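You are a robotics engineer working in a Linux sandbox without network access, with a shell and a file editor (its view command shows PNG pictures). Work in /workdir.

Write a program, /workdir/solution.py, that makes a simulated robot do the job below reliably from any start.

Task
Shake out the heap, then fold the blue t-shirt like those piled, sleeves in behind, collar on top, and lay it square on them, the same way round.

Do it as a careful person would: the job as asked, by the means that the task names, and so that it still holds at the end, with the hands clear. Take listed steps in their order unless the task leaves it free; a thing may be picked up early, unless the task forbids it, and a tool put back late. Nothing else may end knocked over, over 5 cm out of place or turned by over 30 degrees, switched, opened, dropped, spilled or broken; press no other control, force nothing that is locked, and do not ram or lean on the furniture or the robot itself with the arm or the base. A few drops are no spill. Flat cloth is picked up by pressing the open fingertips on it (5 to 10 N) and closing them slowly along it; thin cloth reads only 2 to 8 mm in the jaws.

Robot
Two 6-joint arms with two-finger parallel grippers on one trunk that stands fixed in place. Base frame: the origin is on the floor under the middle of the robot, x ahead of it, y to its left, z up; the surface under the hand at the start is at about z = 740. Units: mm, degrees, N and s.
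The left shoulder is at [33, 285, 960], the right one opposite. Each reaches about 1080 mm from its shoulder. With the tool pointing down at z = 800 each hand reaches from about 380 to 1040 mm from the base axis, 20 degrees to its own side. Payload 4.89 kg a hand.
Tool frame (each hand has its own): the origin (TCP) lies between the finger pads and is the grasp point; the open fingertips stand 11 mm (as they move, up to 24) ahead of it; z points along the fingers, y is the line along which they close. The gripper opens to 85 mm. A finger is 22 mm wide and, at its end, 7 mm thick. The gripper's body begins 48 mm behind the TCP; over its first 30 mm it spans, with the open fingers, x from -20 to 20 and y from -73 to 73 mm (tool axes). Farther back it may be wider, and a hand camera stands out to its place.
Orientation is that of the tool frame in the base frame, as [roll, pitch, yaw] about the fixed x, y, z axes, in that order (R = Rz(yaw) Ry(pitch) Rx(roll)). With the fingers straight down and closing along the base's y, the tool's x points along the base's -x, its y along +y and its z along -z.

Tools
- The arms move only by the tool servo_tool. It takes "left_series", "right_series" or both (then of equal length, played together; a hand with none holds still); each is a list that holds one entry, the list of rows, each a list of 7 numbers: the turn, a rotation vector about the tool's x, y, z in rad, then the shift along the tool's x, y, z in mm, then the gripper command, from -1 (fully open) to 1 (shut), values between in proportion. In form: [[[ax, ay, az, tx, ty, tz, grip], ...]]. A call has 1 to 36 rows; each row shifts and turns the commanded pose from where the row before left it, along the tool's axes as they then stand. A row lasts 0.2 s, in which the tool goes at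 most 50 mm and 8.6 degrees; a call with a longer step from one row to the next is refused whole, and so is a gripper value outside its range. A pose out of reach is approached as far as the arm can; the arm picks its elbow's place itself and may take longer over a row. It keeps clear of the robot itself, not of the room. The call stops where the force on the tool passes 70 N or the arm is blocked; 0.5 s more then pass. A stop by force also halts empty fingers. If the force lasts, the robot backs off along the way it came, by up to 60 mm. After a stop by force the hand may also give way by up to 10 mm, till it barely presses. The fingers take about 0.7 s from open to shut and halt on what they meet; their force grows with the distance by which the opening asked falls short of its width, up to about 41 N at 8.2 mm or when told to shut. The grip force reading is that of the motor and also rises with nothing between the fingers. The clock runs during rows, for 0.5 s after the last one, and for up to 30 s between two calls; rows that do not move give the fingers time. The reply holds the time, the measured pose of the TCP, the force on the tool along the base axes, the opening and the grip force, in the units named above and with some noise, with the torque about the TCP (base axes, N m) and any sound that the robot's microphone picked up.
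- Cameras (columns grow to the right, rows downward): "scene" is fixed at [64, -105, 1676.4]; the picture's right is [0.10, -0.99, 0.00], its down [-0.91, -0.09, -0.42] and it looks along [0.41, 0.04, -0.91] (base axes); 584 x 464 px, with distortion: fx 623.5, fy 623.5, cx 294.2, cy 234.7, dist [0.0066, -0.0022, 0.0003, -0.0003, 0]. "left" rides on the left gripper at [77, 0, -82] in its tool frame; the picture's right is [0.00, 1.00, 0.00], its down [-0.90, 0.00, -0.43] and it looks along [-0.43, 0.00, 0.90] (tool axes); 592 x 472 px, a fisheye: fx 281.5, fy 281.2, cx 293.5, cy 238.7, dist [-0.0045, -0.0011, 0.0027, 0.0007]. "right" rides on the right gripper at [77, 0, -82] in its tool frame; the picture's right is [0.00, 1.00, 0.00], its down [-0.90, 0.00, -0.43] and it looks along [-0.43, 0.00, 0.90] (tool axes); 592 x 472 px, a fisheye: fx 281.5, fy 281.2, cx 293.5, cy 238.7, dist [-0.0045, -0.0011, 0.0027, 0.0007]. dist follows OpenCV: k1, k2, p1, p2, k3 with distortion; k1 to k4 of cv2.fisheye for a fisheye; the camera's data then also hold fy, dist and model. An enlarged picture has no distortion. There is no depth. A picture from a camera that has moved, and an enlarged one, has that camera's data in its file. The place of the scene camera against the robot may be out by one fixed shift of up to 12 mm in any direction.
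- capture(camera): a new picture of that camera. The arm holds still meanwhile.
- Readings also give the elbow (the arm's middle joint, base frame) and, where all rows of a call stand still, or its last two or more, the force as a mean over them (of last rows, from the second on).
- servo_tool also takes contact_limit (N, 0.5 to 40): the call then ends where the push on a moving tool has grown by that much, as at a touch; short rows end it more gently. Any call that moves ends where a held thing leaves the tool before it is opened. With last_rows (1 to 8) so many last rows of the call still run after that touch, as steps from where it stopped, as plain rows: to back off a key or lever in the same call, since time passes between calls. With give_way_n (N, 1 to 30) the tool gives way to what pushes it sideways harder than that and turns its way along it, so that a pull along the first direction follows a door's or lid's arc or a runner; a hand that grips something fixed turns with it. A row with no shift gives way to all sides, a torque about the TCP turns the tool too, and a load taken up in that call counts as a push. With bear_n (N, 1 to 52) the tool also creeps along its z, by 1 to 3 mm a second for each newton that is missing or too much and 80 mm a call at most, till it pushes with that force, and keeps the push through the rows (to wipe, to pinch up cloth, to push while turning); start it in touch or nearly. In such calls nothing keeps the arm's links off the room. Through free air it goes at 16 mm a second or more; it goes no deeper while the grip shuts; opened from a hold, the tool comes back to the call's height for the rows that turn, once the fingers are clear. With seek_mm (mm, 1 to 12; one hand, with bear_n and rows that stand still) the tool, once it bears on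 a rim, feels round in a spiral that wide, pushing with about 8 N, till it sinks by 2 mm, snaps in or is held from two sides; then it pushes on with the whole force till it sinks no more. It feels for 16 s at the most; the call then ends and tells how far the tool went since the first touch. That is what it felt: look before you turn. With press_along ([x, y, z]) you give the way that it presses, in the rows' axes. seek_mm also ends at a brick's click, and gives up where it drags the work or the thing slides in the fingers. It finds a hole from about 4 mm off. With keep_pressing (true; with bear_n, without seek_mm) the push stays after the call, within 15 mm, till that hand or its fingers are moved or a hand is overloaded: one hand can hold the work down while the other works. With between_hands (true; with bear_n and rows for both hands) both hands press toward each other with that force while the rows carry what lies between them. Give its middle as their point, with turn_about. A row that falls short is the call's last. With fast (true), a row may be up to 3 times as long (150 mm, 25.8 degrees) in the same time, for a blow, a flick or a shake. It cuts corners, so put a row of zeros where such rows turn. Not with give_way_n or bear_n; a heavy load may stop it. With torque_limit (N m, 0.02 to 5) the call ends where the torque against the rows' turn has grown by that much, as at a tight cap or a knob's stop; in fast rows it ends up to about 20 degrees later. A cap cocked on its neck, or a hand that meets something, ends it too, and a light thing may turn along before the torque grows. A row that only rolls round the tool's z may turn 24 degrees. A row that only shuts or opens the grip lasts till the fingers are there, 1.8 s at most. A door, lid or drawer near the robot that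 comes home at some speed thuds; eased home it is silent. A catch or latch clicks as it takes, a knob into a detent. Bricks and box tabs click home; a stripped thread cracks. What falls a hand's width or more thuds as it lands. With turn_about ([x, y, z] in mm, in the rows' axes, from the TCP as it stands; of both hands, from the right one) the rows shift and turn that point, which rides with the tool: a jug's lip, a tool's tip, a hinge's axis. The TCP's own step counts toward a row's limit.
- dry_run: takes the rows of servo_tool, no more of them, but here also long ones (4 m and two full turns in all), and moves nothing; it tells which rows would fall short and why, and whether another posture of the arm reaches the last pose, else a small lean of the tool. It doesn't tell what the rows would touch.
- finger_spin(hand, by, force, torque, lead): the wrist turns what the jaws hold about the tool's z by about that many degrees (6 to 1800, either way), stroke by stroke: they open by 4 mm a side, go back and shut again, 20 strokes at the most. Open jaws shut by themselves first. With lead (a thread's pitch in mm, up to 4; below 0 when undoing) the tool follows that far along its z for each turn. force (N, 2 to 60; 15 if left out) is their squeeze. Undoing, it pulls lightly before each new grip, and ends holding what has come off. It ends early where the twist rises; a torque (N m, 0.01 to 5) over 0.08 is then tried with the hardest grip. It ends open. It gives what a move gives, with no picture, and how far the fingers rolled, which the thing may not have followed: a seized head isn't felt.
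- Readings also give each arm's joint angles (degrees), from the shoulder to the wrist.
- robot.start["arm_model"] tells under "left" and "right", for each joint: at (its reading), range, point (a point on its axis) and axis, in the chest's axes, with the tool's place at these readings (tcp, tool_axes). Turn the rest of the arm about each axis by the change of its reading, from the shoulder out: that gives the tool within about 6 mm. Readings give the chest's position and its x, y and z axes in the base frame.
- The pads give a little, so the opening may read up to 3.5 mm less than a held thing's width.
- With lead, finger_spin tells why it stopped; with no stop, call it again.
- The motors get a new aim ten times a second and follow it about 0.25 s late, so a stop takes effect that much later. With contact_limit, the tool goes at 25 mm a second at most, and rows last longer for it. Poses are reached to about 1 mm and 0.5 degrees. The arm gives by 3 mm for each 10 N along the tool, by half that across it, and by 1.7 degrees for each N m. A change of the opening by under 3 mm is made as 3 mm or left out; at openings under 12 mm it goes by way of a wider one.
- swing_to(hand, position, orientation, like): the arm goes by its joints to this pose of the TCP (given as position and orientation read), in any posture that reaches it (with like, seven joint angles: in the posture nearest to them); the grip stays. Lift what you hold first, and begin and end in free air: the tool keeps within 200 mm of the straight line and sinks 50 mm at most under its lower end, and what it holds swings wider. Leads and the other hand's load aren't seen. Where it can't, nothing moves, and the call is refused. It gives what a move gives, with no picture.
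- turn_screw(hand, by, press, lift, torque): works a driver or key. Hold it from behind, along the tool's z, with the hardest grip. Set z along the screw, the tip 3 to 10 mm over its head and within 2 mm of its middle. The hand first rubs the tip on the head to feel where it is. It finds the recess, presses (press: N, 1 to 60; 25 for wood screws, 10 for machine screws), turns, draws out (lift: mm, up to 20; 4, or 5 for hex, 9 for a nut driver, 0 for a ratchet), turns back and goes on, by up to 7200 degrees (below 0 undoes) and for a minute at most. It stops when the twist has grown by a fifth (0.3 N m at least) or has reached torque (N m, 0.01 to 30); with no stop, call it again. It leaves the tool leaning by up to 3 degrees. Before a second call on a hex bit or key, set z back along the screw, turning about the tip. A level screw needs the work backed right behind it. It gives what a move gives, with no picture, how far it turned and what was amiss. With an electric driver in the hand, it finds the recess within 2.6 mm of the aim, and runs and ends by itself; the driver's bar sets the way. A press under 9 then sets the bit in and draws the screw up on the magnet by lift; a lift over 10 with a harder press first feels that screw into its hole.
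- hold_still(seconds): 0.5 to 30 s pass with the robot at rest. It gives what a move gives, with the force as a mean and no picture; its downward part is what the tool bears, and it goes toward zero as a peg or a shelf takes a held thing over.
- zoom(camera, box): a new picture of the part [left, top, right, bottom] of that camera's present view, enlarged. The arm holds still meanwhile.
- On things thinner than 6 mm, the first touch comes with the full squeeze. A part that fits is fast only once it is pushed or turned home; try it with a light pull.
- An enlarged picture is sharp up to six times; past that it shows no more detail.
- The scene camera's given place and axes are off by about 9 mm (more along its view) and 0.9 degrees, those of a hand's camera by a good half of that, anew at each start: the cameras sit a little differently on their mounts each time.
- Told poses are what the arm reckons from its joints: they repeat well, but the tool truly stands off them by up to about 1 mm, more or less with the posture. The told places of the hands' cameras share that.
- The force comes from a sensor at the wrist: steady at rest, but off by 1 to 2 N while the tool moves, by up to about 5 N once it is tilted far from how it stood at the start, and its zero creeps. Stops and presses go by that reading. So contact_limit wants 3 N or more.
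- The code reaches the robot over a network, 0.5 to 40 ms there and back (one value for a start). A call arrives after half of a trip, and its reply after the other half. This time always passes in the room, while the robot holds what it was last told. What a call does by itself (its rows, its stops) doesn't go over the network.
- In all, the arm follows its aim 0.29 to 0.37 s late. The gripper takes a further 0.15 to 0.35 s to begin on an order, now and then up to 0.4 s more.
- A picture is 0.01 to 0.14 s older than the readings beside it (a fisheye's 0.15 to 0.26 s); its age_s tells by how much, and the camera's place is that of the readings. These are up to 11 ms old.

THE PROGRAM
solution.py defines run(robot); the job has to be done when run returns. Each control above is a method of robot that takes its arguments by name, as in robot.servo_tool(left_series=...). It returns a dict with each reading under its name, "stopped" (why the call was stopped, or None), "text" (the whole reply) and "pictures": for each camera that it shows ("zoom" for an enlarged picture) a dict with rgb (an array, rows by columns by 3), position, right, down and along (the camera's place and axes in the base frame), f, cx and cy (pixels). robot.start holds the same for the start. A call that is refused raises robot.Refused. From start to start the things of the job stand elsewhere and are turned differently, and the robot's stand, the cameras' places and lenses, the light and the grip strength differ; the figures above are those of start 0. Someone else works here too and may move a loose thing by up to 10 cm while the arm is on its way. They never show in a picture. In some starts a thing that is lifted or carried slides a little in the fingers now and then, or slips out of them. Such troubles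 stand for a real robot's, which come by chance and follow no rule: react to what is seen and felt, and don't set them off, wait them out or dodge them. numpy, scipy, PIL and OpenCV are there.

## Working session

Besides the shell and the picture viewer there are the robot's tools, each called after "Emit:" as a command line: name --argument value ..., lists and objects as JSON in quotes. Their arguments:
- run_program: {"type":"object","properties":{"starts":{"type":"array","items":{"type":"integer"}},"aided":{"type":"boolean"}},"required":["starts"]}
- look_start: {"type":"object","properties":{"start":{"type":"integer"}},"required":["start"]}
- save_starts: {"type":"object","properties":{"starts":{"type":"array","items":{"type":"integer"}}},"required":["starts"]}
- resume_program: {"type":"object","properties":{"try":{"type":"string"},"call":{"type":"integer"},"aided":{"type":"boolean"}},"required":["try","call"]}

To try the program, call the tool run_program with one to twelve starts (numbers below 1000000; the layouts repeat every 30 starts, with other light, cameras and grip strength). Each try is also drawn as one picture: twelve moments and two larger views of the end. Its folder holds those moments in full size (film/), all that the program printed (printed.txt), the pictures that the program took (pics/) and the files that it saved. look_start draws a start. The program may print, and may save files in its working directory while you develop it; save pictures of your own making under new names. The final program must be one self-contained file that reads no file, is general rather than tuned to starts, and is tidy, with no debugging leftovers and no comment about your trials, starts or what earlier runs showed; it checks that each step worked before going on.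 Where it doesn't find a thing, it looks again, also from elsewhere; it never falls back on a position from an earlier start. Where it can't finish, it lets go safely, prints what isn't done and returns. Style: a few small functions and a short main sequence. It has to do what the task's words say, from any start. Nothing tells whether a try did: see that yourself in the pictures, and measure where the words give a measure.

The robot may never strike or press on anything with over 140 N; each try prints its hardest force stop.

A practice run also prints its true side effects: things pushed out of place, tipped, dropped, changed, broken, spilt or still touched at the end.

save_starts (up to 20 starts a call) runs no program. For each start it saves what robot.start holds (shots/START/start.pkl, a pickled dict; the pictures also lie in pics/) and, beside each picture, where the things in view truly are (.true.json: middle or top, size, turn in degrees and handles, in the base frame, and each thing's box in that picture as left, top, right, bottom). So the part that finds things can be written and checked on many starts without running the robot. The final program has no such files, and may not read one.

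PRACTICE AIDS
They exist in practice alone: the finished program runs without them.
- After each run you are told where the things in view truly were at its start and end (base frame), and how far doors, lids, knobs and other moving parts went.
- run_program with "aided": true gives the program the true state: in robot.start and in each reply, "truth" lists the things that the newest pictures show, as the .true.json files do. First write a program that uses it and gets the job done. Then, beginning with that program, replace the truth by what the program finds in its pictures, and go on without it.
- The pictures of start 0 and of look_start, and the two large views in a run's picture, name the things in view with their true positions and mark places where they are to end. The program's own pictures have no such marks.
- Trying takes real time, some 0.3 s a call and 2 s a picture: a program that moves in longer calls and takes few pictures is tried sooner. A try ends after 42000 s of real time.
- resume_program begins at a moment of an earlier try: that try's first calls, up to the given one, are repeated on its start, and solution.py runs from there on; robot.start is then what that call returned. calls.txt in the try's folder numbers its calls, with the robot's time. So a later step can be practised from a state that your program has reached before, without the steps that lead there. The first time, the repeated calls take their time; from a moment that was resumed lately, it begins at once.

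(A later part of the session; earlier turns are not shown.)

```bash
cd /workdir; cat dev/p4_do.py
```

```text
# ---------------------------------------------------------------- handling

def look_poses(bench):
    """Both cameras look down on the free part of the table, each from its own end."""
    middle = (max(bench.near, 330) + bench.far) / 2 - 40
    y = bench.pile.left + 170
    return {LEFT: pose(LEFT, (min(middle, 780), bench.left - 210), TABLE + 340, -90),
            RIGHT: pose(RIGHT, (min(middle, farthest(RIGHT, y, 790)), y), TABLE + 340, 90),
            "grip": dict.fromkeys(HANDS, OPEN)}


def above(hand, xy, yaw):
    """The pose that puts this hand's camera over xy."""
    return {hand: pose(hand, xy + CAMERA * unit(yaw), TABLE + 360, yaw)}


def calibrate(arms, hand, xy):
    """Find how the camera sits on its mount: its error changes sign when the hand makes half a turn."""
    middles = []
    for yaw in (90 * SIDE[hand], -90 * SIDE[hand]):
        arms.go(above(hand, xy, yaw))
        mask = largest(blue_parts(plan([arms.picture(hand)], TABLE + 30)) & (np.linalg.norm(GRID - xy, axis=2) < 250))
        middles.append(GRID[mask].mean(0) if mask.any() else np.full(2, np.nan))
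    error = (middles[0] - middles[1]) / 2
    note("mount", hand, error)  #DBG
    if np.linalg.norm(error) < 11:
        arms.mount[hand] += arms.tool(hand)[1].inv().apply([*error, 0])


def aside(bench):
    """The right hand out of the left one's way."""
    return {RIGHT: pose(RIGHT, (max(bench.pile.centre[0], 600), bench.pile.centre[1] - 80), TABLE + 380, 0)}


def survey(arms):
    """Find table, pile and shirt from high up, and calibrate the cameras on them."""
    arms.go({h: pose(h, (540, 260 * SIDE[h]), TABLE + 460, 0) for h in HANDS} | {"grip": dict.fromkeys(HANDS, OPEN)})
    pics = [arms.picture(h) for h in HANDS]
    bench = Bench(pics)
    arms.corner = np.array([bench.far, bench.left])
    heap = Shirt(pics, bench, TABLE + 55).points.mean(0)
    arms.go(aside(bench))
    calibrate(arms, LEFT, heap)
    arms.go({LEFT: look_poses(bench)[LEFT]})
    calibrate(arms, RIGHT, bench.pile.centre)
    bench.pile = Pile(arms.picture(RIGHT), bench.pile.centre)
    arms.go(look_poses(bench))
    return bench


def let_go(arms, hands, slide, *after, rise=4):
    """Open a little, slide off the cloth, which brushes its edge flat, and rise."""
    ends = {h: (p[:2] + slide, p[2] + rise, p[3]) for h in hands for p in [arms.pose[h]]}
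    arms.go({"grip": dict.fromkeys(hands, 30.0)}, dict(arms.poses(ends), step=25),
            arms.poses({h: (xy - slide / 3, z + 80, yaw) for h, (xy, z, yaw) in ends.items()}), *after)


def touch_height(p, opening):
    """How far above a surface this pose stands when its lowest fingertip touches."""
    x, y = np.abs(attitude(p).as_matrix()[2, :2])
    return 11 * x + opening / 2 * y - tips_back(opening)


def tips_back(opening):
    """How far the fingertips have drawn back at this opening."""
    return max(opening - 12, 0) ** 2 / 410


def press(arms, aims, force):
    """Feel for the surface under each aim; gives the poses that push on it with this force."""
    rest = {h: arms.force(h)[2] for h in aims}
    aims = {h: p - [0, 0, GIVE * 6, 0, 0, 0] for h, p in aims.items()}
    for _ in range(10):
        arms.go(aims, {}, {})
        push = {h: arms.force(h)[2] - rest[h] for h in aims}
        note("press", *[f"{h} {aims[h][2]:.1f} {push[h]:.1f}" for h in aims])  #DBG
        aims = {h: p - [0, 0, GIVE * (force - push[h]), 0, 0, 0] for h, p in aims.items()}
        if all(2.5 < f < 2 * force for f in push.values()):
            break
    return aims


def pinch(arms, spots, z=TABLE + 2, bite=BITE, inward=None, least=0.4, meanwhile=()):
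    """Press the open fingertips on the cloth at each hand's (xy, yaw) and close them along it.

    The fingertip on the side of `inward` stays where it is, so that the cloth there is not dragged."""
    spots = {h: (xy, level_yaw(h, xy, yaw)) for h, (xy, yaw) in spots.items()}

    def over(height):
        return arms.poses({h: (xy, z + height, yaw) for h, (xy, yaw) in spots.items()}, level=height < 60)

    def closing(p, opening):
        jaws = unit(p[3] + 90)
        drift = jaws * (0.65 if inward is None else np.sign(jaws @ inward)) * (bite - opening) / 2
        return p + [*drift, tips_back(bite) - tips_back(opening), 0, 0, 0]

    for bite, height, force in ((bite, 100, 8), (min(bite + 14, 78), 30, 10), (min(bite + 24, 82), 30, 10)):
        arms.go(dict(over(height), grip=dict.fromkeys(spots, bite), **dict(meanwhile)), dict(over(14), step=70), {})
        pressed = press(arms, {h: p + [0, 0, touch_height(p, bite), 0, 0, 0] for h, p in over(0).items()}, force)
        arms.go(*[{h: closing(p, opening) for h, p in pressed.items()} | {"grip": dict.fromkeys(spots, opening)}
                  for opening in (*np.linspace(bite, 13, int(bite / 6)), 0.0)], {})
        spots = {h: spot for h, spot in spots.items() if not arms.holds(h, least)}
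        if not spots:
            return
    raise Trouble("the pinch took no cloth")


def pinch_pair(arms, points, inward=None):
    """Pinch with both hands so that both ridges run along the line between them."""
    line = (bearing(points[LEFT] - points[RIGHT]) + 90) % 360 - 90
    at_edge = points[LEFT][1] > arms.corner[1] - 100 and abs(line - 90) > 25
    pinch(arms, {LEFT: (points[LEFT], -90 if at_edge else line - 180), RIGHT: (points[RIGHT], line)}, inward=inward)
    return Hold(arms, {LEFT: -180, RIGHT: 0})


class Hold:
    """Both hands on the cloth: the line between them is carried about as one."""

    def __init__(self, arms, yaw=None):
        left, right = arms.pose[LEFT], arms.pose[RIGHT]
        self.centre, self.z = (left + right)[:2] / 2, (left + right)[2] / 2
        self.span, self.angle = np.linalg.norm((left - right)[:2]), (bearing(left - right) + 90) % 360 - 90
        self.arms, self.yaw = arms, yaw or {h: arms.pose[h][3] - self.angle for h in HANDS}

    def to(self, centre=None, z=None, step=90, **changes):
        """A leg to a new place."""
        vars(self).update(changes)
        self.centre = self.centre if centre is None else np.asarray(centre, float)
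        self.z = self.z if z is None else z
        half = unit(self.angle) * self.span / 2
        places = {h: (self.centre + SIDE[h] * half, self.z, self.angle + self.yaw[h]) for h in HANDS}
        return dict(self.arms.poses(places), step=step)

    def go(self, *legs):
        self.arms.go(*legs)
        if not all(self.arms.holds(h) for h in HANDS):
            raise Trouble("the cloth slipped from the fingers")

    def lift(self, centre, z, angle=90):
        start, turn = np.r_[self.centre, self.z + 50], angle - self.angle
        legs = [self.to(z=self.z + 50)]
        for share in (0.33, 0.67, 1):
            place = start + (np.r_[centre, z] - start) * [share, share, min(1, 1.25 * share)]
            legs.append(self.to(place[:2], place[2], angle=angle - turn * (1 - share)))
        return legs

    def pull(self):
        return (self.arms.force(RIGHT) - self.arms.force(LEFT))[:2] @ unit(self.angle) / 2

    def stretch(self, most):
        """Draw the hands apart until the cloth between them is taut."""
        slack = self.pull()
        while self.span < most and self.pull() - slack < TAUT:
            step = 35 if self.pull() - slack < 0.6 else 15
            self.go(self.to(self.centre - unit(self.angle) * step / 2, span=self.span + step))
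            note("stretch", self.span, self.pull(), slack)  #DBG

    def shake(self):
        z = self.z
        return [self.to(z=z + rise, step=130) for rise in (110, 0, 110, 0)]


def berth(bench, span):
    """The y of a hold's middle and its span, so that it fits between the pile and the table's end."""
    first, last = bench.pile.left + 55, bench.left - 20
    span = min(span, last - first)
    return first + np.clip((last - first - span - 45) * 0.6, 0, 30) + span / 2, span


def trail(arms, bench, way):
    """Shake what the left hand holds and draw it out over the table, to the far left (way 1) or back (-1)."""
    if way > 0:
        start = max(bench.near + 170, 450), bench.pile.left + 170
        end = min(bench.far - 110, 930), bench.left - 120
    else:
        start = min(bench.far - 130, farthest(LEFT, bench.left - 120, 815)), bench.left - 120
        end = max(bench.near + 55, 380), bench.pile.left + 70
    start, end, held = np.r_[start, TABLE + 800], np.r_[end, TABLE + 18], arms.pose[LEFT]
    course = bearing(way * (end - start))
    yaw = course - 180 * (abs(held[3] - course) > 90)

    def through(a, b, shares, yaws):
        return [arms.poses({LEFT: (p[:2], p[2], np.interp(s, (0, 1), yaws))}) for s in shares for p in [a + (b - a) * s]]

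    rise = through(held[:3] + [0, 0, 60], start, (0, 0.35, 0.7, 1), (held[3], yaw))
    shake = [{LEFT: rise[-1][LEFT] - [0, 0, drop, 0, 0, 0], "step": 130} for drop in (260, 0, 260, 0, 0, 0)]
    arms.go(*rise, *shake)
    if not arms.holds(LEFT):
        raise Trouble("the cloth slipped from the fingers")
    arms.go(*through(start, end, (0.3, 0.6, 0.9, 1), (yaw, yaw)))
    let_go(arms, [LEFT], 15 * way * unit(course), {LEFT: look_poses(bench)[LEFT]} if way < 0 else {}, look_poses(bench))


def shake_heap(arms, bench, shirt):
    """Take the top of the heap in the left hand and shake it out."""
    xy = shirt.points.mean(0)
    yaw = heading(LEFT, xy)
    for height in (84, 50):
        arms.go({LEFT: pose(LEFT, xy, TABLE + height + 100, yaw), "grip": {LEFT: 58.0}} | aside(bench),
                {LEFT: pose(LEFT, xy, TABLE + height, yaw), "step": 50}, {"grip": {LEFT: 0.0}})
        if arms.holds(LEFT):
            break
    else:
        pinch(arms, {LEFT: (xy, yaw)}, TABLE + 10)
    trail(arms, bench, 1)


def shake_by_tip(arms, bench, shirt, way):
    """Take the tip that lies farthest along `way` in the left hand and shake the shirt out by it."""
    xy = shirt.tip(LEFT, lambda p: p @ way)
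    yaw = -90 if xy[1] > bench.left - 100 else (bearing(xy - shirt.points.mean(0)) + 120) % 180 - 120
    note("tip", xy, yaw)  #DBG
    pinch(arms, {LEFT: (xy, yaw)}, meanwhile=aside(bench))
    trail(arms, bench, -1)


def spread(arms, bench, hold, start, end, slant):
    """Lift what both hands hold, stretch and shake it, and lay it flat moving from x = start to x = end.

    The left hand keeps `slant` farther out than the right."""
    way, angle = np.sign(end - start), bearing([slant, 650])
    y, hold.span = berth(bench, hold.span - (30 if way > 0 else 0))
    hold.go(*hold.lift((min(start, farthest(RIGHT, bench.pile.left + 170, 930)), y), TABLE + DROP, angle))
    hold.stretch(780)
    taut, middle = hold.span, hold.centre
    y, span = berth(bench, taut * unit(angle)[1])
    slope = min(DROP, abs(end - start) / 1.06 + 16)
    hold.go(hold.to(middle + 45 * unit(angle), span=taut - 90), *hold.shake(), hold.to(middle, span=taut),
            *hold.shake()[:2], hold.to((start, y), span=span / unit(angle)[1], step=45), hold.to(),
            hold.to(z=TABLE + slope, step=45), hold.to((end - way * 45, y), TABLE + 58, step=65),
            hold.to((end, y), TABLE + 16, step=35))
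    let_go(arms, HANDS, np.array([22 * way, 0]), look_poses(bench))


def spread_by_ends(arms, bench, shirt, ways):
    """Spread the shirt by the tips that lie farthest along each hand's way; they end at the far edge."""
    ends = {h: shirt.tip(h, lambda p: p @ ways[h]) for h in HANDS}
    note("ends", ends)  #DBG
    right = min(bench.far - 112, farthest(RIGHT, bench.pile.left + 60, 965))
    left = min(bench.far - 112, farthest(LEFT, bench.left - 30, 1000), right + 130)
    end = (left + right) / 2
    spread(arms, bench, pinch_pair(arms, ends), max(end - DROP - 50, 320 + left - end), end, left - right)


def reachable(bench, points):
    return all(p is not None and bench.workable(p) and radius(h, p) < 1005 for h, p in points.items())


def spread_by_side(arms, bench, points, slant=0, inward=None):
    """Spread the shirt by a shoulder and the hem, so that this side ends folded at the near edge."""
    note("side", points, slant)  #DBG
    end = max(bench.near + 48 + slant / 2, 350 - slant / 4)
    start = min(bench.far - 55 - slant / 2, farthest(RIGHT, bench.pile.left + 85, 990) + slant / 2, end + DROP + 30)
    spread(arms, bench, pinch_pair(arms, points, inward), start, end, slant)


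def fold_far_side(arms, bench, flank, crease):
    """Turn the far side of the face-down shirt over onto its back."""
    yaw = bearing(crease[0] - crease[1])
    out, yaws = unit(yaw - 90), {LEFT: yaw - 180, RIGHT: yaw}
    points = {LEFT: flank.sleeve(), RIGHT: flank.hem_corner()}
    note("far side", points)  #DBG
    pinch(arms, {h: (points[h], yaws[h]) for h in HANDS}, inward=-out)
    start = {h: arms.pose[h] for h in HANDS}
    flap = {h: (p[:2] - crease[0]) @ out - WIDTH + ROLL for h, p in start.items()}
    arms.go(*[dict(arms.poses({h: (p[:2] - out * share * 2 * flap[h], TABLE + 15 + rise * flap[h],
                                   p[3] + share * (yaws[h] - p[3])) for h, p in start.items()}), step=40)
              for share, rise in ((0.03, 0.1), (0.25, 0.48), (0.5, 0.8), (0.8, 0.42), (1, 0))])
    let_go(arms, HANDS, -55 * out, look_poses(bench), rise=-2)


def fold_in_half(arms, bench, strip):
    """Draw the strip within reach by its hem and turn its lower half over onto the upper."""
    up, side = strip.up, strip.widths[1] / 2 - 30
    points = {h: strip.shirt.last_cloth(strip.place(-SIDE[h] * side, strip.length - 80), -up, 17) for h in HANDS}
    note("half", points)  #DBG
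    pinch(arms, {h: (p, bearing(up) - 90) for h, p in points.items()}, TABLE + 3, 46, up)
    hold, collar = Hold(arms), strip.collar
    held = (collar - hold.centre) @ up
    hang = held - LENGTH - ROLL
    within = ARM_BASE[RIGHT][1] + np.sqrt(max(880 ** 2 - (collar[0] - side - ARM_BASE[RIGHT][0]) ** 2, 0))
    collar = collar - up * max(collar[1] - max(min(within, 320), bench.pile.left + LENGTH + 45), 0)
    hold.go(hold.to(z=hold.z + 45, span=hold.span + 6, step=45),
            hold.to(collar - up * (LENGTH + 150), TABLE + hang, step=70), hold.to(collar - up * LENGTH, step=70), {})
    note("collar due", collar, "held", held, "hang", hang)  #DBG
    collar = Shirt([arms.picture(h) for h in HANDS], bench).collar(collar - up * 200, up)
    note("collar seen", collar)  #DBG
    end = collar - up * (LENGTH - hang - 4)
    hold.go(hold.to(end - up * (hang - 50), TABLE + hang - 45, step=45), hold.to(end - up * 40, TABLE + 65, step=45),
            hold.to(end, TABLE + 18, step=30))
    clear = {RIGHT: pose(RIGHT, end + across(up) * side - up * 190, TABLE + 200, 20)}
    let_go(arms, HANDS, 55 * up, clear, look_poses(bench), rise=-5)


def close_look(arms, bench, xy):
    """Measure the packet at xy and the pile, each from straight above."""
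    arms.go(above(RIGHT, bench.pile.centre, -90), above(LEFT, xy, -90))
    bench.pile = Pile(arms.picture(RIGHT), bench.pile.centre)
    return Strip(Shirt([arms.picture(LEFT)], bench, TABLE + 10))


def lay_on_pile(arms, bench, packet):
    """Lift the face-down packet by its collar end, all layers together, and lay it face up on the pile."""
    pile, hem = bench.pile, 2 * packet.length + ROLL - HEM[1] - 9
    inner, side = np.clip(hem + 28, 58, 76), packet.widths[0] / 2 - 21
    bite = inner - 13
    points = {h: packet.place(-SIDE[h] * side, inner - bite / 2) for h in HANDS}
    note("pile", pile.centre, pile.angle, pile.length, pile.width, "pins", points, "hem", hem, "bite", bite)  #DBG
    arms.go({LEFT: pose(LEFT, points[LEFT] + [40, 40], TABLE + 250, -20)})
    pinch(arms, {h: (p, bearing(packet.up) - 90) for h, p in points.items()}, TABLE + 6, bite, -packet.up)
    snap(arms, "pinched", HANDS)  #DBG
    hold, up = Hold(arms), unit(pile.angle)
    down, leftward = turned(packet.collar - hold.centre, -bearing(packet.up))
    angle = pile.angle + 90 - np.degrees(np.arcsin(unit(hold.angle) @ packet.up))
    fold, hang = pile.centre - up * (packet.length / 2 + 4) + across(up) * leftward, packet.length - down
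    end, z = fold + up * hang, pile.top + hang + 40
    hold.go(hold.to(z=hold.z + 40, step=40, span=hold.span + 6),
            hold.to(hold.centre - packet.up * hang * 0.6, z - 60, step=70),
            *hold.lift(fold, z, angle)[1:], hold.to(), hold.to(), hold.to())
    snap(arms, "over pile", ("scene",))  #DBG
    hold.go(hold.to(z=z - 45, step=25), hold.to(end - up * 45, pile.top + 70, step=45),
            hold.to(end, pile.top + 20, step=20))
    snap(arms, "landed", ("scene", "left", "right"))  #DBG
    sweep = np.clip((1040 - radius(LEFT, arms.pose[LEFT][:2])) / 0.7, 30, bite + 12)
    note("sweep", sweep, end)  #DBG
    arms.go({"grip": dict.fromkeys(HANDS, 30.0)}); snap(arms, "opened", HANDS)  #DBG
    let_go(arms, HANDS, sweep * up, rise=-5)
    snap(arms, "risen", ("scene", "left", "right"))  #DBG
    arms.go(hold.to(end - up * 60, pile.top + 220) | {"grip": dict.fromkeys(HANDS, OPEN)},
            {LEFT: look_poses(bench)[LEFT]}, above(RIGHT, pile.centre, -90))


def take_off_pile(arms, bench, shift):
    """Pinch the shirt that lies on the pile, `shift` from its middle, and draw it out over the table."""
    xy = np.maximum(bench.pile.centre + turned(shift, bench.pile.angle), [510, -np.inf])
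    arms.go({RIGHT: pose(RIGHT, (max(xy[0] - 100, 480), xy[1] - 330), TABLE + 380, 0)})
    pinch(arms, {LEFT: (xy, heading(LEFT, xy))}, bench.pile.top + 4)
    trail(arms, bench, 1)


def put_down(arms, bench):
    """After trouble: lay down whatever is still held, over the free part of the table, and go back to look."""
    held = [h for h in HANDS if arms.holds(h) and arms.pose[h][2] > TABLE + 40]
    free = [h for h in HANDS if h not in held]
    if free:
        arms.go({"grip": dict.fromkeys(free, 40.0)},
                arms.poses({h: (p[:2], max(p[2], TABLE + 150), p[3]) for h in free for p in [arms.pose[h]]}))
    if held == [LEFT]:
        arms.go(aside(bench))
        return trail(arms, bench, 1)
    if held:
        y = bench.pile.left + 130
        apart = np.linalg.norm((arms.pose[LEFT] - arms.pose[RIGHT])[:2]) if LEFT in held else np.inf
        ys = {RIGHT: y, LEFT: min(y + apart, bench.left - 100)}
        x = max(bench.near + 150, 450)
        arms.go(arms.poses({h: ((x, ys[h]), TABLE + 480, -90 * SIDE[h]) for h in HANDS}),
                arms.poses({h: ((min(x + 330, 880), ys[h]), TABLE + 20, -90 * SIDE[h]) for h in held}))
        return let_go(arms, held, np.array([15, 0]), look_poses(bench))
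    arms.go(look_poses(bench))
```

```bash
cd /workdir; cat dev/e11.py; cat dev/debug.py; cat dev/mk.sh
```

```text
def fold(arms, bench, shirt, last):
    """The step that follows on a finished fold; None if that fold is not neat."""
    if last == "half":
        packet = close_look(arms, bench, shirt.points.mean(0))
        tell_strip(packet); note("neat", packet.neat(LENGTH + 3))  #DBG
        if packet.neat(LENGTH + 3) or 300 < packet.length < 420:
            lay_on_pile(arms, bench, packet)
            snap(arms, "end", ("scene",))  #DBG
            good = bench.pile.is_topped(arms.picture(RIGHT))
            for p in (above(RIGHT, bench.pile.centre, 90), {RIGHT: pose(RIGHT, bench.pile.centre + [90, -200], TABLE + 170, 90)}):  #DBG
                arms.go(p); snap(arms, "turned", (RIGHT,))  #DBG
            if good:
                return "pile"
            arms.go(look_poses(bench))
            return "astray"
        arms.go(look_poses(bench))
    if last == "far side":
        strip = Strip(shirt)
        tell_strip(strip); note("neat", strip.neat(HEM[1] + 8))  #DBG
        if strip.neat(HEM[1] + 8) or (640 < strip.length < 720 and strip.bulge < 25):
            fold_in_half(arms, bench, strip)
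            return "half"
        spread_by_side(arms, bench, {h: shirt.tip(h, lambda p: p @ [-1, SIDE[h]]) for h in HANDS})
        return "near side"


def fold_side(arms, bench, flank, last):
    """The step for a shirt that lies flat with its collar to the left; None if it is out of reach."""
    face_up = flank.lettering > 200
    if last == "near side" and not face_up and flank.sleeve() is not None:
        crease = flank.crease()
        if crease is not None and reachable(bench, {RIGHT: flank.hem_corner()}):
            fold_far_side(arms, bench, flank, crease)
            return "far side"
    shoulder, hem = (WIDTH / 2 - 3, WIDTH / 2 - 12) if face_up else (176, 140)
    points = {LEFT: flank.shoulder(shoulder), RIGHT: flank.hem(hem)}
    if reachable(bench, points):
        spread_by_side(arms, bench, points, 0, -flank.out)
        return "near side" if face_up else "side"


def spread_by_flank(arms, bench, shirt, done):
    """The step for a shirt of which a shoulder can be made out; None if there is none."""
    flanks = [f for f in tell(shirt) if f.score > 0.69]
    if flanks and flanks[0].up @ unit(105) < 0:
        shake_by_tip(arms, bench, shirt, -flanks[0].up - [0.3, 0])
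        return "tip"
    flanks = [f for f in flanks if f.up @ unit(105) > 0]
    for f in flanks:
        if f.side == -1 and f.square() and f.up[1] > 0.85 and (step := fold_side(arms, bench, f, done[-1])):
            return step
    choices = [({LEFT: f.shoulder(160), RIGHT: f.hem_corner()}, 54) for f in flanks]
    for points, slant in choices + [(shirt.free_side() if done[-1] == "ends" else None, 0)]:
        if points and reachable(bench, points):
            spread_by_side(arms, bench, points, slant)
            return "side"


def open_out(arms, bench, shirt, done):
    """The step for a shirt in no known shape: it is shaken out by its tips."""
    (axis, extent), last = shirt.axis(), done[-1]
    if last == "tip" and (extent > 520 or done[-2:] == ["tip"] * 2):
        spread_by_ends(arms, bench, shirt, {LEFT: axis, RIGHT: -axis})
        return "ends"
    if last in ("ends", "side") and extent > 620 and done[-3:] != ["ends"] * 3 and done[-4:] != ["side"] * 4:
        way = 1 if last == "ends" else -1
        spread_by_ends(arms, bench, shirt, {LEFT: unit(90 + 24 * way), RIGHT: unit(-90 + 25 * way)})
        return "ends"
    shake_by_tip(arms, bench, shirt, axis if last == "tip" else -axis)
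    return "tip"


def advance(arms, bench, done):
    """Look at the shirt and do what its state calls for. Gives the name of that step."""
    pics = [arms.picture(h) for h in HANDS]
    try:
        shirt = Shirt(pics, bench)
    except Trouble:
        note("=== look", done, "not in view")  #DBG
        if "half" not in done:
            raise
        take_off_pile(arms, bench, ((-60, 70), (40, 70), (-60, 0))[len(done) % 3])
        return "heap"
    note("=== look", done, "extent", shirt.axis()[1], "area", len(shirt.points) * 4)  #DBG
    if step := fold(arms, bench, shirt, done[-1]):
        return step
    if done[-1] in ("survey", "half") or shirt.axis()[1] < 360:
        shake_heap(arms, bench, Shirt(pics, bench, TABLE + 55))
        return "heap"
    stuck = done[-4:] == ["side"] * 4
    return not stuck and spread_by_flank(arms, bench, shirt, done) or open_out(arms, bench, shirt, done)


def run(robot):
    arms = Arms(Logged(robot)); t0 = time.time()
    bench = survey(arms); note(bench.near, bench.far, bench.left, bench.pile.centre, bench.pile.angle, bench.pile.left)
    done = ["survey"]
    while "pile" not in done and len(done) < 18 and done.count('trouble') < 3:
        if time.time() - t0 > LIMIT + (3000 if done[-1] in ("near side", "far side", "half") else 800 if done[-1] == "astray" else 0):
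            snap(arms, "timeout", HANDS); break
        try:
            done.append(advance(arms, bench, done))
        except Trouble as why:
            note("TROUBLE", why); done.append("trouble")
            snap(arms, "trouble", ("scene",))
            try: put_down(arms, bench)
            except Trouble as why: note("TROUBLE2", why); done.append("trouble"); arms.go(look_poses(bench))
        except Exception:
            import traceback; note(traceback.format_exc()); break
    note("finished", done, time.time() - t0); print(done)
LIMIT = 6200


import pickle, time
np.set_printoptions(precision=1, suppress=True, linewidth=200)
def note(*a):
    with open('log.txt', 'a') as f: print(*[round(float(x), 2) if isinstance(x, (float, np.floating)) else x for x in a], file=f)
def snap(arms, tag, cams=('scene', 'right')):
    note('snap', tag)
    for c in cams: arms.picture(c)
class Logged:
    def __init__(s, robot):
        s.r, s.start, s.Refused, s.n, s.t = robot, robot.start, robot.Refused, 0, robot.start.get('time', 0); s.t0 = time.time()
    def servo_tool(s, **k):
        t = time.time(); r = s.r.servo_tool(**k); s.n += 1
        n = len(next(v for a, v in k.items() if 'series' in a)[0])
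        note(f"#{s.n} rows {n}{' bear' if 'bear_n' in k else ''} t={r['time']:.1f} (+{r['time']-s.t:.1f}) real {time.time()-t:.0f}",
             *[f"|{h[0]} {np.round(r[h+'_position']).astype(int)} F{np.array(r[h+'_force'])} w{r[h+'_grip_width']:.1f}" for h in HANDS if h+'_series' in k], r['stopped'] or '')
        if True: open('texts.txt', 'a').write(f"#{s.n}\n{r['text']}\n")
        s.t = r['time']; return r
    def keep(s, r, c):
        s.n += 1; tr = [t for t in r.get('truth') or [] if 'works' in t['name']]
        if type(s.r).__name__ != 'Mock':
            pickle.dump(dict(pic=r['pictures'][c], truth=tr[0] if tr else None, time=r.get('time')), open(f'c{s.n:03d}_{c}.pkl', 'wb'))
        note(f'#{s.n} cap {c}', *([np.array(tr[0]['own_corners']).astype(int).tolist(), tr[0]['neck'], tr[0]['lies_open']] if tr and c == 'right' else []))
        return r
    def capture(s, camera): return s.keep(s.r.capture(camera=camera), camera)
    def zoom(s, **k): return s.keep(s.r.zoom(**k), 'zoom')
    def __getattr__(s, k): return getattr(s.r, k)
def tell(shirt):
    fl = shirt.flanks()
    for f in fl: note('flank', f.side, 'score', f.score, 'share', f.match.share, f.match.origin, f.match.angle, 'corner', f.corner and f.corner.share, f.square(), 'letters', f.lettering)
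    return fl
def tell_strip(s):
    note('strip', s.collar, bearing(s.up), 'len', s.length, 'w', s.widths, 'bulge', s.bulge, 'skew', s.skew, 'letters', len(s.shirt.lettering) * 4)
cd /workdir/dev; cat p1_arms.py p2_see.py p3_shirt.py p4_do.py debug.py $1 > ../solution.py
```

```bash
cd /workdir; cat dev/p2_see.py dev/p3_shirt.py
```

```text
# ---------------------------------------------------------------- seeing

CELL = 2.0
WOOD = -0.41        # blueness of the table
GRID = np.stack(np.meshgrid(np.arange(100, 1300, CELL), np.arange(-860, 940, CELL), indexing="ij"), -1)

# Half of the flat shirt's outline: mm to the side of its middle, mm down from the collar.
COLLAR, SHOULDER, ARMPIT, HEM = (80, 0), (207, 66), (234, 275), (230, 677)
BODY = [[(-80, 0), (-40, 20), (40, 20), COLLAR, SHOULDER], [(234, 295), (232, 480)]]
SLEEVES = [[SHOULDER, (368, 177), (283, 280), ARMPIT]], [[SHOULDER, (339, 219), (281, 305), (234, 288)]]
PRINT = 186
CORNER = [[(231, 540), HEM, (90, 677)]]
FOLDED = [(0, 8), (70, 0), (85, 14), (137, 22), (137, 352), (0, 352)]


def project(pic, points):
    """Pixel of each point in a hand's fisheye picture, and whether it lies in view."""
    d = points - np.asarray(pic["position"])
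    x, y, z = d @ np.asarray(pic["right"]), d @ np.asarray(pic["down"]), d @ np.asarray(pic["along"])
    r = np.hypot(x, y) + 1e-9
    angle = np.arctan2(r, z)
    scale = angle * np.polyval([*pic["dist"][::-1], 1], angle ** 2) / r
    u, v = pic["cx"] + pic["f"] * x * scale, pic["cy"] + pic["fy"] * y * scale
    rows, columns = pic["rgb"].shape[:2]
    return u, v, (angle < 1.0) & (u > 1) & (v > 1) & (u < columns - 2) & (v < rows - 2)


def blueness(pic):
    """log(blue / red), balanced on the wood; nan on the dark fingers."""
    rgb = cv2.GaussianBlur(np.asarray(pic["rgb"], np.float32), (0, 0), 0.7) + 3
    blue, bright = np.log(rgb[..., 2] / rgb[..., 0]), rgb.max(2)
    wood = (blue < -0.2) & (bright > 90)
    if wood.sum() > 3000:
        blue -= np.median(blue[wood]) - WOOD
    dark = (bright < 0.3 * np.percentile(bright, 90)) & (blue < 0.55)
    blue[cv2.dilate(cv2.morphologyEx(dark.astype("u1"), cv2.MORPH_OPEN, disc(4)), disc(4)) > 0] = np.nan
    return blue


def disc(mm):
    return cv2.getStructuringElement(cv2.MORPH_ELLIPSE, (2 * int(mm / CELL) + 1,) * 2)


def plan(pics, z):
    """Blueness of the plane at height z on GRID, from the picture that sees each place best."""
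    points = np.dstack([GRID[::4, ::4], np.full(GRID[::4, ::4].shape[:2], z)])
    fine = [(np.indices(GRID.shape[:2])[k] / 4).astype("f4") for k in (1, 0)]
    total, weights = 0, 0
    for pic in pics:
        u, v, seen = project(pic, points)
        worth = seen * (np.linalg.norm(points - np.asarray(pic["position"]), axis=2) / 500) ** -16
        u, v, worth = (cv2.remap(a.astype("f4"), *fine, cv2.INTER_LINEAR) for a in (u, v, worth))
        blue = cv2.remap(blueness(pic), u, v, cv2.INTER_LINEAR, borderValue=np.nan)
        worth[np.isnan(blue)] = 0
        total, weights = total + np.nan_to_num(blue) * worth, weights + worth
    return np.where(weights > 0, total / np.maximum(weights, 1e-30), np.nan)


def largest(mask):
    count, labels, stats, _ = cv2.connectedComponentsWithStats(mask.astype("u1"))
    return labels == 1 + np.argmax(stats[1:, cv2.CC_STAT_AREA]) if count > 1 else labels > 0


def filled(mask):
    outlines, _ = cv2.findContours(mask.astype("u1"), cv2.RETR_EXTERNAL, cv2.CHAIN_APPROX_NONE)
    return cv2.drawContours(np.zeros(mask.shape, "u1"), outlines, -1, 1, -1) > 0


def blue_parts(blue):
    core = cv2.morphologyEx((blue > 0.45).astype("u1"), cv2.MORPH_OPEN, disc(4))
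    return (cv2.dilate(core, disc(4)) > 0) & (blue > 0.12)


def lettering(blue, mask):
    """The points of the pale print that lie within a mask of cloth."""
    shade = cv2.medianBlur((np.nan_to_num(blue, nan=1).clip(0, 1) * 255).astype("u1"), 31) / 255
    return GRID[(cv2.erode(mask.astype("u1"), disc(8)) > 0) & (blue < shade - 0.3)]


def rim(mask, blue):
    """Points and outward normals of the mask's outline where it borders on wood."""
    outlines, _ = cv2.findContours(mask.astype("u1"), cv2.RETR_EXTERNAL, cv2.CHAIN_APPROX_NONE)
    j, i = np.vstack([o[::2, 0] for o in outlines]).T
    slope = np.stack([g[i, j] for g in np.gradient(cv2.GaussianBlur(mask.astype("f4"), (0, 0), 2.5))], -1)
    normals = -slope / (np.linalg.norm(slope, axis=1, keepdims=True) + 1e-9)
    points = GRID[i, j] + normals * CELL / 2
    real = at(blue, points + 7 * normals) < -0.1
    return points[real], normals[real]


def at(chart, points):
    cells = np.clip(np.round((points - GRID[0, 0]) / CELL).astype(int), 0, np.array(chart.shape) - 1)
    return chart[cells[..., 0], cells[..., 1]]


def turned(points, degrees):
    c, s = unit(degrees)
    return np.asarray(points, float) @ np.array([[c, s], [-s, c]])


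def pattern(lines, side=1):
    """Points and outward normals along lines of corners, in a frame whose x points to the collar."""
    lines = [np.array([(-down, side * out) for out, down in line], float) for line in lines]
    points, normals = [], []
    for a, b in (pair for line in lines for pair in zip(line, line[1:])):
        length = np.linalg.norm(b - a)
        n = int(np.ceil(length / 12))
        points += [a + (b - a) * (k + 0.5) / n for k in range(n)]
        normals += [-side * across((b - a) / length)] * n
    return np.array(points), np.array(normals)


class Match:
    """A pattern drawn onto an outline: its origin, the bearing of its x and the share of it that fits."""

    def __init__(self, edge, shape, centre, angle):
        points, normals = edge
        tree, middle = cKDTree(np.c_[points, 14 * normals]), shape[0].mean(0)
        for limit in (25, 20, 16, 13, 11, 11, 11):
            own, facing = turned(shape[0] - middle, angle), turned(shape[1], angle)
            distance, k = tree.query(np.c_[centre + own, 14 * facing])
            fits = distance < limit
            lever = np.c_[facing, np.sum(across(own) * facing, 1) / 100][fits]
            off = np.sum((points[k] - centre - own) * facing, 1)[fits]
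            shift = np.linalg.solve(lever.T @ lever + 0.3 * np.eye(3), lever.T @ off)
            centre, angle = centre + shift[:2], angle + np.degrees(shift[2] / 100)
        self.origin, self.angle = centre - turned(middle, angle), angle
        self.share, self.misfit = fits.mean(), np.minimum(distance, 11).mean()

    def place(self, out, down):
        return self.origin + turned(np.stack([-np.asarray(down), out], -1), self.angle)


def matches(edge, shape, angles, about=None, count=8):
    """The likeliest places of a pattern on an outline, found by votes."""
    points, normals = edge[0][::2], edge[1][::2]
    peaks = []
    for angle in angles if len(points) > 20 else ():
        i, j = np.nonzero(normals @ turned(shape[1], angle).T > 0.93)
        votes = points[i] - turned(shape[0] - shape[0].mean(0), angle)[j]
        if about is not None:
            votes = votes[np.linalg.norm(votes - about, axis=1) < 110]
        box = np.histogram2d(*votes.T, bins=(120, 180), range=((100, 1300), (-860, 940)))[0]
        box = cv2.GaussianBlur(box, (3, 3), 0.8)
        k = np.unravel_index(np.argmax(box), box.shape)
        peaks.append((-box[k], angle, GRID[0, 0] + 10 * np.array(k) + 5))
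    return [Match(edge, shape, centre, angle) for _, angle, centre in sorted(peaks)[:count]]


class Pile:
    """The folded shirts: middle, bearing of the collar, size and height of the top."""

    def __init__(self, pic, about=None, top=TABLE + 45):
        blue = plan([pic], top - 6)
        self.mask = mask = filled(blue_parts(blue))
        if not mask.any():
            raise Trouble("the pile is not in view")
        edge, shape = rim(mask, blue), [np.vstack(a) for a in zip(pattern([FOLDED]), pattern([FOLDED], -1))]
        found = matches(edge, shape, range(0, 360, 4), about)
        found += [Match(edge, shape, m.origin + turned(shape[0].mean(0), m.angle), m.angle + 180) for m in found]
        best = min(found, key=lambda m: m.misfit, default=None)
        if best is None or best.share < 0.5:
            raise Trouble("the pile is not in view")
        self.angle, self.top, self.share = (best.angle + 180) % 360 - 180, top, best.share
        points, normals = turned(edge[0] - best.origin, -best.angle), turned(edge[1], -best.angle)

        def side(axis, sign, expected):
            own = points[(sign * normals[:, axis] > 0.8) & (np.abs(points[:, axis] - expected) < 15)
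                         & (np.abs(points - [-FOLDED[-1][1] / 2, 0]) < 200).all(1), axis]
            return sign * np.percentile(sign * own, 85 if expected == 0 else 50) if len(own) > 10 else expected

        half, length = FOLDED[-2]
        collar, fold, left, right = side(0, 1, 0), side(0, -1, -length), side(1, 1, half), side(1, -1, -half)
        self.length, self.width = collar - fold, left - right
        self.centre = best.place((left + right) / 2, -(collar + fold) / 2)
        self.left = self.centre[1] + np.abs(unit(self.angle)[::-1]) @ [self.length, self.width] / 2
        self.print = self.print_on(blue, mask)

    def print_on(self, blue, mask):
        """The lettering on top, in the pile's own axes."""
        points = lettering(blue, mask)
        return turned(points[self.covers(points, 0)] - self.centre, -self.angle)

    def is_topped(self, pic):
        """Whether a shirt now lies face up and square on the pile, with nothing hanging over its edges."""
        blue = plan([pic], self.top + 4)
        mask = filled(blue_parts(blue))
        new = GRID[mask & (cv2.dilate(self.mask.astype("u1"), disc(4)) == 0)]
        over, text = np.sum(self.covers(new, 90) & ~self.covers(new, 20)) * CELL ** 2, self.print_on(blue, mask)
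        note("topped", "over", over, "print", len(self.print), len(text), self.print.mean(0), len(text) and text.mean(0))  #DBG
        if over > 120 or len(text) < 0.6 * len(self.print):
            return False
        slope = np.polyfit(text[:, 1], text[:, 0], 1)[0]
        note("slope", slope)  #DBG
        return abs(slope) < 0.12 and (np.abs(text.mean(0) - [LENGTH / 2 - PRINT, 0]) < [20, 22]).all()

    def covers(self, points, margin):
        own = np.abs(turned(points - self.centre, -self.angle))
        return (own[..., 0] < self.length / 2 + margin) & (own[..., 1] < self.width / 2 + margin)


class Bench:
    """The table's edges and the pile."""

    def __init__(self, pics):
        blue = plan(pics, TABLE)
        wood = cv2.morphologyEx((blue < -0.2).astype("u1"), cv2.MORPH_OPEN, disc(10)) > 0
        wood &= largest(cv2.dilate((wood | blue_parts(blue)).astype("u1"), disc(6)))
        xs, ys = GRID[wood.sum(1) * CELL > 200, 0, 0], GRID[0, wood.sum(0) * CELL > 200, 1]
        if not len(xs) or not len(ys):
            raise Trouble("the table is not in view")
        self.near, self.far, self.left = xs[0], xs[-1], ys[-1]
        self.pile = Pile(pics[-1])

    def workable(self, points):
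        """Whether the fingers can come down on the table at these points."""
        x, y = points[..., 0], points[..., 1]
        return ((x > max(self.near + 22, 345)) & (x < self.far - 88) & (y < self.left - 14)
                & ~self.pile.covers(points, 42))


class Shirt:
    """The loose shirt as seen from above."""

    def __init__(self, pics, bench, z=TABLE + 5):
        self.bench, self.blue = bench, plan(pics, z)
        off = np.maximum.reduce([GRID[..., 0] - bench.far, GRID[..., 1] - bench.left, bench.near - GRID[..., 0]])
        self.blue[bench.pile.covers(GRID, 22) | (off > 70)] = np.nan
        parts = blue_parts(self.blue)
        self.blue[(off > -12) & ~parts] = WOOD
        self.mask = filled(largest(cv2.morphologyEx(parts.astype("u1"), cv2.MORPH_CLOSE, disc(6))))
        self.points = GRID[self.mask]
        if len(self.points) * CELL ** 2 < 6000:
            raise Trouble("the shirt is not in view")
        self.edge = rim(self.mask, self.blue)
        self.depth = cv2.distanceTransform(self.mask.astype("u1"), cv2.DIST_L2, 5) * CELL
        self.lettering = lettering(self.blue, self.mask)

    def tip(self, hand, score):
        """The point in reach, a little inside the outline, at which `score` is highest."""
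        inside = GRID[self.depth >= 16]
        inside = inside[self.bench.workable(inside) & (radius(hand, inside) < 1000)]
        if not len(inside):
            raise Trouble("the shirt lies out of reach")
        return inside[np.argmax(score(inside))]

    def axis(self):
        """The direction, to the left, of the outline's longest chord, and its length."""
        hull = cv2.convexHull(self.points.astype("f4"))[:, 0]
        chords = (hull[:, None] - hull).reshape(-1, 2)
        chord = chords[np.argmax(np.linalg.norm(chords, axis=1))]
        return unit((bearing(chord) + 20) % 180 - 20), np.linalg.norm(chord)

    def last_cloth(self, start, way, inset):
        """Going from `start` along `way`: the point that lies `inset` before the cloth ends."""
        line = start + np.arange(0, 160.0)[:, None] * way
        return line[np.argmin(np.r_[at(self.mask, line[:-1]), False])] - inset * way

    def collar(self, start, up):
        """Where the line from `start` along `up` is level with the top of the collar."""
        along, aside = turned(self.points - start, -bearing(up)).T
        return start + up * (np.sort(np.where(np.abs(aside) < 130, along, 0))[-25] + 2)

    def flanks(self):
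        """The sides of the shirt that lie flat from collar to armpit, the clearest first."""
        found = []
        for side in (1, -1):
            shapes = [pattern(BODY + sleeve, side) for sleeve in SLEEVES]
            fits = [Flank(self, m, side) for s in shapes for m in matches(self.edge, s, range(0, 360, 6), count=5)]
            found += sorted(fits, key=lambda f: -f.score)[:1]
        return sorted(found, key=lambda f: -f.score)

    def free_side(self):
        """Shoulder and hem corner of the near side of a shirt that lies doubled from collar to hem, or None."""
        shapes = [pattern([[(150, 36)] + sleeve[0]]) for sleeve in SLEEVES]
        fits = [m for shape in shapes for m in matches(self.edge, shape, range(30, 85, 6), count=4)]
        sleeve = min(fits, key=lambda m: m.misfit, default=None)
        if sleeve is None or sleeve.share < 0.72:
            return None
        due, top = sleeve.place(*HEM), sleeve.place(205, 80)
        corner = self.tip(RIGHT, lambda p: p @ unit(sleeve.angle + 150) - 1e4 * (np.linalg.norm(p - due, axis=1) > 240))
        if 460 < np.linalg.norm(corner - sleeve.place(355, 195)) < 590:
            return {LEFT: self.tip(LEFT, lambda p: -np.linalg.norm(p - top, axis=1)), RIGHT: corner}


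class Flank:
    """One side of the shirt: shoulder, sleeve and side seam, and the hem's corner if it lies square."""

    def __init__(self, shirt, match, side):
        self.shirt, self.side, share, body = shirt, side, match.share, pattern(BODY, side)
        self.match = match = Match(shirt.edge, body, match.origin + turned(body[0].mean(0), match.angle), match.angle)
        self.up, self.out = unit(match.angle), side * unit(match.angle + 90)
        out, down = np.meshgrid(np.arange(0, 200, 20), np.arange(90, 500, 20))
        self.score = (share + match.share) / 2 - 2 * np.mean(at(shirt.blue, match.place(side * out, down)) < -0.1)
        shape = pattern(CORNER, side)
        expected = match.origin + turned(shape[0].mean(0), match.angle)
        corners = matches(shirt.edge, shape, match.angle + np.arange(-18, 19, 6), expected, 3)
        self.corner = min(corners, key=lambda m: m.misfit, default=None)
        own = turned(shirt.lettering - match.origin, -match.angle)
        self.lettering = np.sum((np.abs(own[:, 0] + PRINT) < 45) & (np.abs(own[:, 1]) < 110)) * CELL ** 2

    def square(self):
        if self.corner is None or self.corner.share < 0.75:
            return False
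        seam = self.corner.place(self.side * HEM[0], HEM[1]) - self.match.place(self.side * ARMPIT[0], ARMPIT[1])
        return abs(np.linalg.norm(seam) - HEM[1] + ARMPIT[1]) < 40 and abs(seam @ self.out) < 45

    def shoulder(self, out):
        return self.shirt.last_cloth(self.match.place(self.side * out, 100), self.up, 20)

    def hem(self, out):
        return self.shirt.last_cloth(self.corner.place(self.side * out, HEM[1] - 60), -unit(self.corner.angle), 20)

    def hem_corner(self):
        """The corner between side seam and hem, if there is one near its due place."""
        due = self.match.place(self.side * HEM[0], HEM[1])
        corner = self.shirt.tip(RIGHT, lambda p: p @ (0.5 * self.out - self.up)
                                - 1e4 * (np.linalg.norm(p - due, axis=1) > 170))
        return corner if np.linalg.norm(corner - due) <= 170 else None

    def sleeve(self):
        """The outermost point of the sleeve at which the left hand can pinch it, or None."""
        points = self.match.place(self.side * np.array([332, 318, 305, 290, 275]), [186, 190, 190, 175, 155])
        points = points[(at(self.shirt.depth, points) > 14) & self.shirt.bench.workable(points)]
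        return min(points, key=lambda p: max(radius(LEFT, p), 950), default=None)

    def crease(self):
        """The ends, at shoulder and hem, of the fold on the other side, if it is straight and in its place."""
        up, left = turned(self.shirt.points - self.match.origin, -self.match.angle).T
        stations = np.linspace(60, 635, 30)
        out = np.array([np.max(-self.side * left[np.abs(up + s) < 4], initial=0) for s in stations]) + CELL / 2
        line = robust_line(stations, out)
        ends = self.match.place(-self.side * np.polyval(line, [50, 650]), [50, 650])
        halves = np.polyval(line, 50), (self.corner.place(self.side * HEM[0], 650) - ends[1]) @ self.out - HEM[0]
        wave = np.abs(out - np.polyval(line, stations)).max()
        note("crease", np.array(halves), wave)  #DBG
        return ends if wave < 14 and (np.abs(np.subtract(halves, WIDTH / 2)) < [18, 25]).all() else None


class Strip:
    """The shirt with both sides folded in and its collar to the left, measured along its length."""

    def __init__(self, shirt):
        self.shirt, centre = shirt, shirt.points.mean(0)
        along, aside = turned(shirt.points - centre, -90).T
        stations = np.linspace(along.max() - 60, along.min() + 35, 40)
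        slices = [aside[np.abs(along - s) < 4] for s in stations]
        sides = np.array([(s.max(), s.min()) if len(s) else (0, 0) for s in slices]).T
        lines = [robust_line(stations, side) for side in sides]
        self.bulge = max(np.max(sign * (s - np.polyval(k, stations))) for sign, s, k in zip((1, -1), sides, lines))
        self.widths = np.polyval(lines[0] - lines[1], stations[[0, -1]]) + CELL
        slope, offset = (lines[0] + lines[1]) / 2
        self.up = unit(90 + np.degrees(np.arctan(slope)))
        self.collar = shirt.collar(centre - [offset, 0], self.up)
        points, normals = shirt.edge
        down, out = (self.collar - points) @ self.up, (points - self.collar) @ across(self.up)
        on = (normals @ self.up < -0.8) & (np.abs(out) < 115) & (down > 100)
        slope, self.length = robust_line(out[on], down[on]) if on.sum() > 12 else (0, down.max())
        self.skew = abs(slope) * self.widths[1] / 2

    def neat(self, length):
        return (abs(self.length - length) < 0.04 * length and (np.abs(self.widths - WIDTH - 4) < 20).all()
                and self.bulge < 13 and self.skew < 14)

    def place(self, out, down):
        return self.collar - down * self.up + out * across(self.up)


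def robust_line(x, y):
    weights = np.ones(len(x))
    for _ in range(8):
        line = np.polyfit(x, y, 1, w=weights)
        weights = 1 / np.hypot(y - np.polyval(line, x), 3)
    return line
```

```bash
cd /workdir; cat dev/v.py; tail -60 runs/021_start49/log.txt | cut -c1-260; python dev/v.py 021_start49 3 99 100
```

```text
import sys; sys.path.insert(0,'/workdir/dev')
from show import *
run=sys.argv[1]; ims=[]
for a in sys.argv[3:]:
    d=pickle.load(open(glob.glob(f'/workdir/runs/{run}/c{int(a):03d}_*.pkl')[0],'rb'))
    ims.append(label(raw(d,flip='scene' not in glob.glob(f'/workdir/runs/{run}/c{int(a):03d}_*.pkl')[0]),a))
tile(ims,int(sys.argv[2]))
neat True
pile [ 651.4 -353.1] -9.79 353.97 278.77 pins {'left': array([579. , 316.7]), 'right': array([340.3, 315.6])} hem 23.14 bite 45.0
#95 rows 4 t=182.2 (+1.9) real 6 |l [ 619  357 1012] F[-0.4 -1.  -0.3] w84.7 
#96 rows 13 t=185.5 (+3.3) real 37 |l [580 317 784] F[-0.3  0.2  1. ] w44.8 |r [342 315 781] F[-0.5 -0.1  0.9] w45.1 
#97 rows 3 t=186.8 (+1.3) real 70 |l [580 316 769] F[-0.9 -1.6  8.8] w45.5 |r [341 316 770] F[ 0.5 -1.7  8.7] w45.5 
press left 741.7 7.8 right 741.7 7.8
#98 rows 9 t=190.0 (+3.2) real 204 |l [580 296 772] F[ 0.2  4.8 16.9] w6.7 |r [340 296 772] F[-0.2  4.8 16.4] w6.7 
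snap pinched
#99 cap left
#100 cap right [[533, 318, 757], [365, 295, 744], [524, 224, 750], [392, 232, 749]] [465.0, 334.0, 759.0] 0.26
#101 rows 17 t=194.1 (+4.1) real 226 |l [ 494 -202 1140] F[-0.1 -0.3 -0.8] w4.8 |r [ 456 -441 1144] F[-0.2  0.2 -0.7] w4.8 
snap over pile
#102 cap scene
#103 rows 14 t=197.6 (+3.5) real 202 |l [ 779 -246  827] F[ 0.5 -0.1 -1.6] w4.4 |r [ 744 -492  828] F[-1.9  0.5  0.7] w5.2 
snap landed
#104 cap scene
#105 cap left
#106 cap right [[762, -278, 827], [724, -470, 822], [540, -119, 769], [419, -175, 801]] [477.0, -37.0, 742.0] 0.33
sweep 57.0 [ 766.1 -372.6]
#107 rows 1 t=199.1 (+1.5) real 74 |l [ 779 -246  827] F[ 0.4 -0.1 -1.7] w29.6 |r [ 744 -493  828] F[-0.5 -0.1  0.1] w30.0 
snap opened
#108 cap left
#109 cap right [[737, -269, 820], [720, -466, 825], [540, -119, 769], [418, -175, 799]] [477.0, -37.0, 742.0] 0.34
#110 rows 5 t=201.8 (+2.7) real 91 |l [ 813 -249  899] F[ 1.5  0.4 -1.8] w29.6 |r [ 783 -501  903] F[-0.2  0.1 -0.1] w30.0 
snap risen
#111 cap scene
#112 cap left
#113 cap right [[801, -302, 813], [728, -469, 824], [540, -119, 768], [418, -175, 798]] [477.0, -37.0, 742.0] 0.35
#114 rows 22 t=207.9 (+6.1) real 16 |l [ 619  360 1102] F[ 0.5 -0.6  0.2] w85.1 |r [ 650 -431 1124] F[-0.5 -0.4  0.1] w84.7 
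snap end
#115 cap scene
#116 cap right [[801, -302, 813], [728, -469, 824], [540, -119, 768], [418, -175, 798]] [477.0, -37.0, 742.0] 0.35
topped over 7424.0 print 777 0 [-6.1 -0.3] 0
#117 rows 10 t=210.7 (+2.8) real 8 |r [ 651 -276 1124] F[-0.6 -0.1 -0.1] w84.7 
snap turned
#118 cap right [[801, -302, 813], [728, -469, 824], [540, -119, 768], [418, -175, 798]] [477.0, -37.0, 742.0] 0.35
#119 rows 4 t=213.1 (+2.4) real 6 |r [ 741 -553  936] F[-0.6  0.1  0. ] w84.7 
snap turned
#120 cap right [[801, -302, 813], [728, -469, 824], [540, -119, 768], [418, -175, 798]] [477.0, -37.0, 742.0] 0.35
#121 rows 7 t=216.1 (+3.0) real 11 |l [ 620  360 1104] F[ 0.5 -0.2 -0.3] w85.1 |r [ 618  -17 1102] F[-0.5  0.1  0.2] w84.7 
#122 cap left
#123 cap right [[801, -302, 813], [728, -469, 824], [540, -119, 768], [418, -175, 798]] [477.0, -37.0, 742.0] 0.35
=== look ['survey', 'heap', 'tip', 'ends', 'side', 'side', 'near side', 'far side', 'half', 'astray'] extent 379.1 area 40176
flank 1 score -0.16 share 0.42 [407.8   8.6] 158.58 corner 0.0 False letters 0.0
flank -1 score -0.47 share 0.3 [ 474.3 -435.8] 213.93 corner 0.0 False letters 0.0
tip [ 442. -278.] -106.74
#124 rows 11 t=220.3 (+4.2) real 88 |l [ 439 -277  781] F[-2.9 -0.4  3.5] w50.0 |r [ 652 -434 1145] F[-0.4  0.   0. ] w84.7 
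#125 rows 3 t=221.6 (+1.3) real 65 |l [ 443 -279  770] F[-5.   1.2 18.5] w51.1 
press left 737.1 15.0
#126 rows 10 t=225.0 (+3.4) real 201 |l [ 454 -281  770] F[-15.8   5.1  29.7] w12.6 
#127 rows 25 t=226.4 (+1.4) real 60 |l [ 523 -166  931] F[-0.3 -0.1 -0.4] w0.0 stopped in row 4 (left hand): the held thing left the tool; the commanded pose is now the measured one
TROUBLE stopped in row 4 (left hand): the held thing left the tool; the commanded pose is now the measured one
snap trouble
#128 cap scene
#129 rows 2 t=228.1 (+1.7) real 8 |l [ 521 -167  931] F[-0.5 -0.1  0.6] w40.0 |r [ 652 -434 1145] F[-0.1 -0.2  0.1] w40.3 
#130 rows 7 t=230.5 (+2.4) real 5 |l [ 620  361 1103] F[-0.1 -0.6 -0.3] w85.1 |r [ 620  -16 1104] F[ 0.  -0.2  0.1] w85.1 
snap timeout
#131 cap left
#132 cap right [[811, -308, 814], [756, -427, 811], [545, -118, 768], [425, -182, 792]] [469.0, -36.0, 742.0] 0.34
finished ['survey', 'heap', 'tip', 'ends', 'side', 'side', 'near side', 'far side', 'half', 'astray', 'trouble'] 6963.25
```

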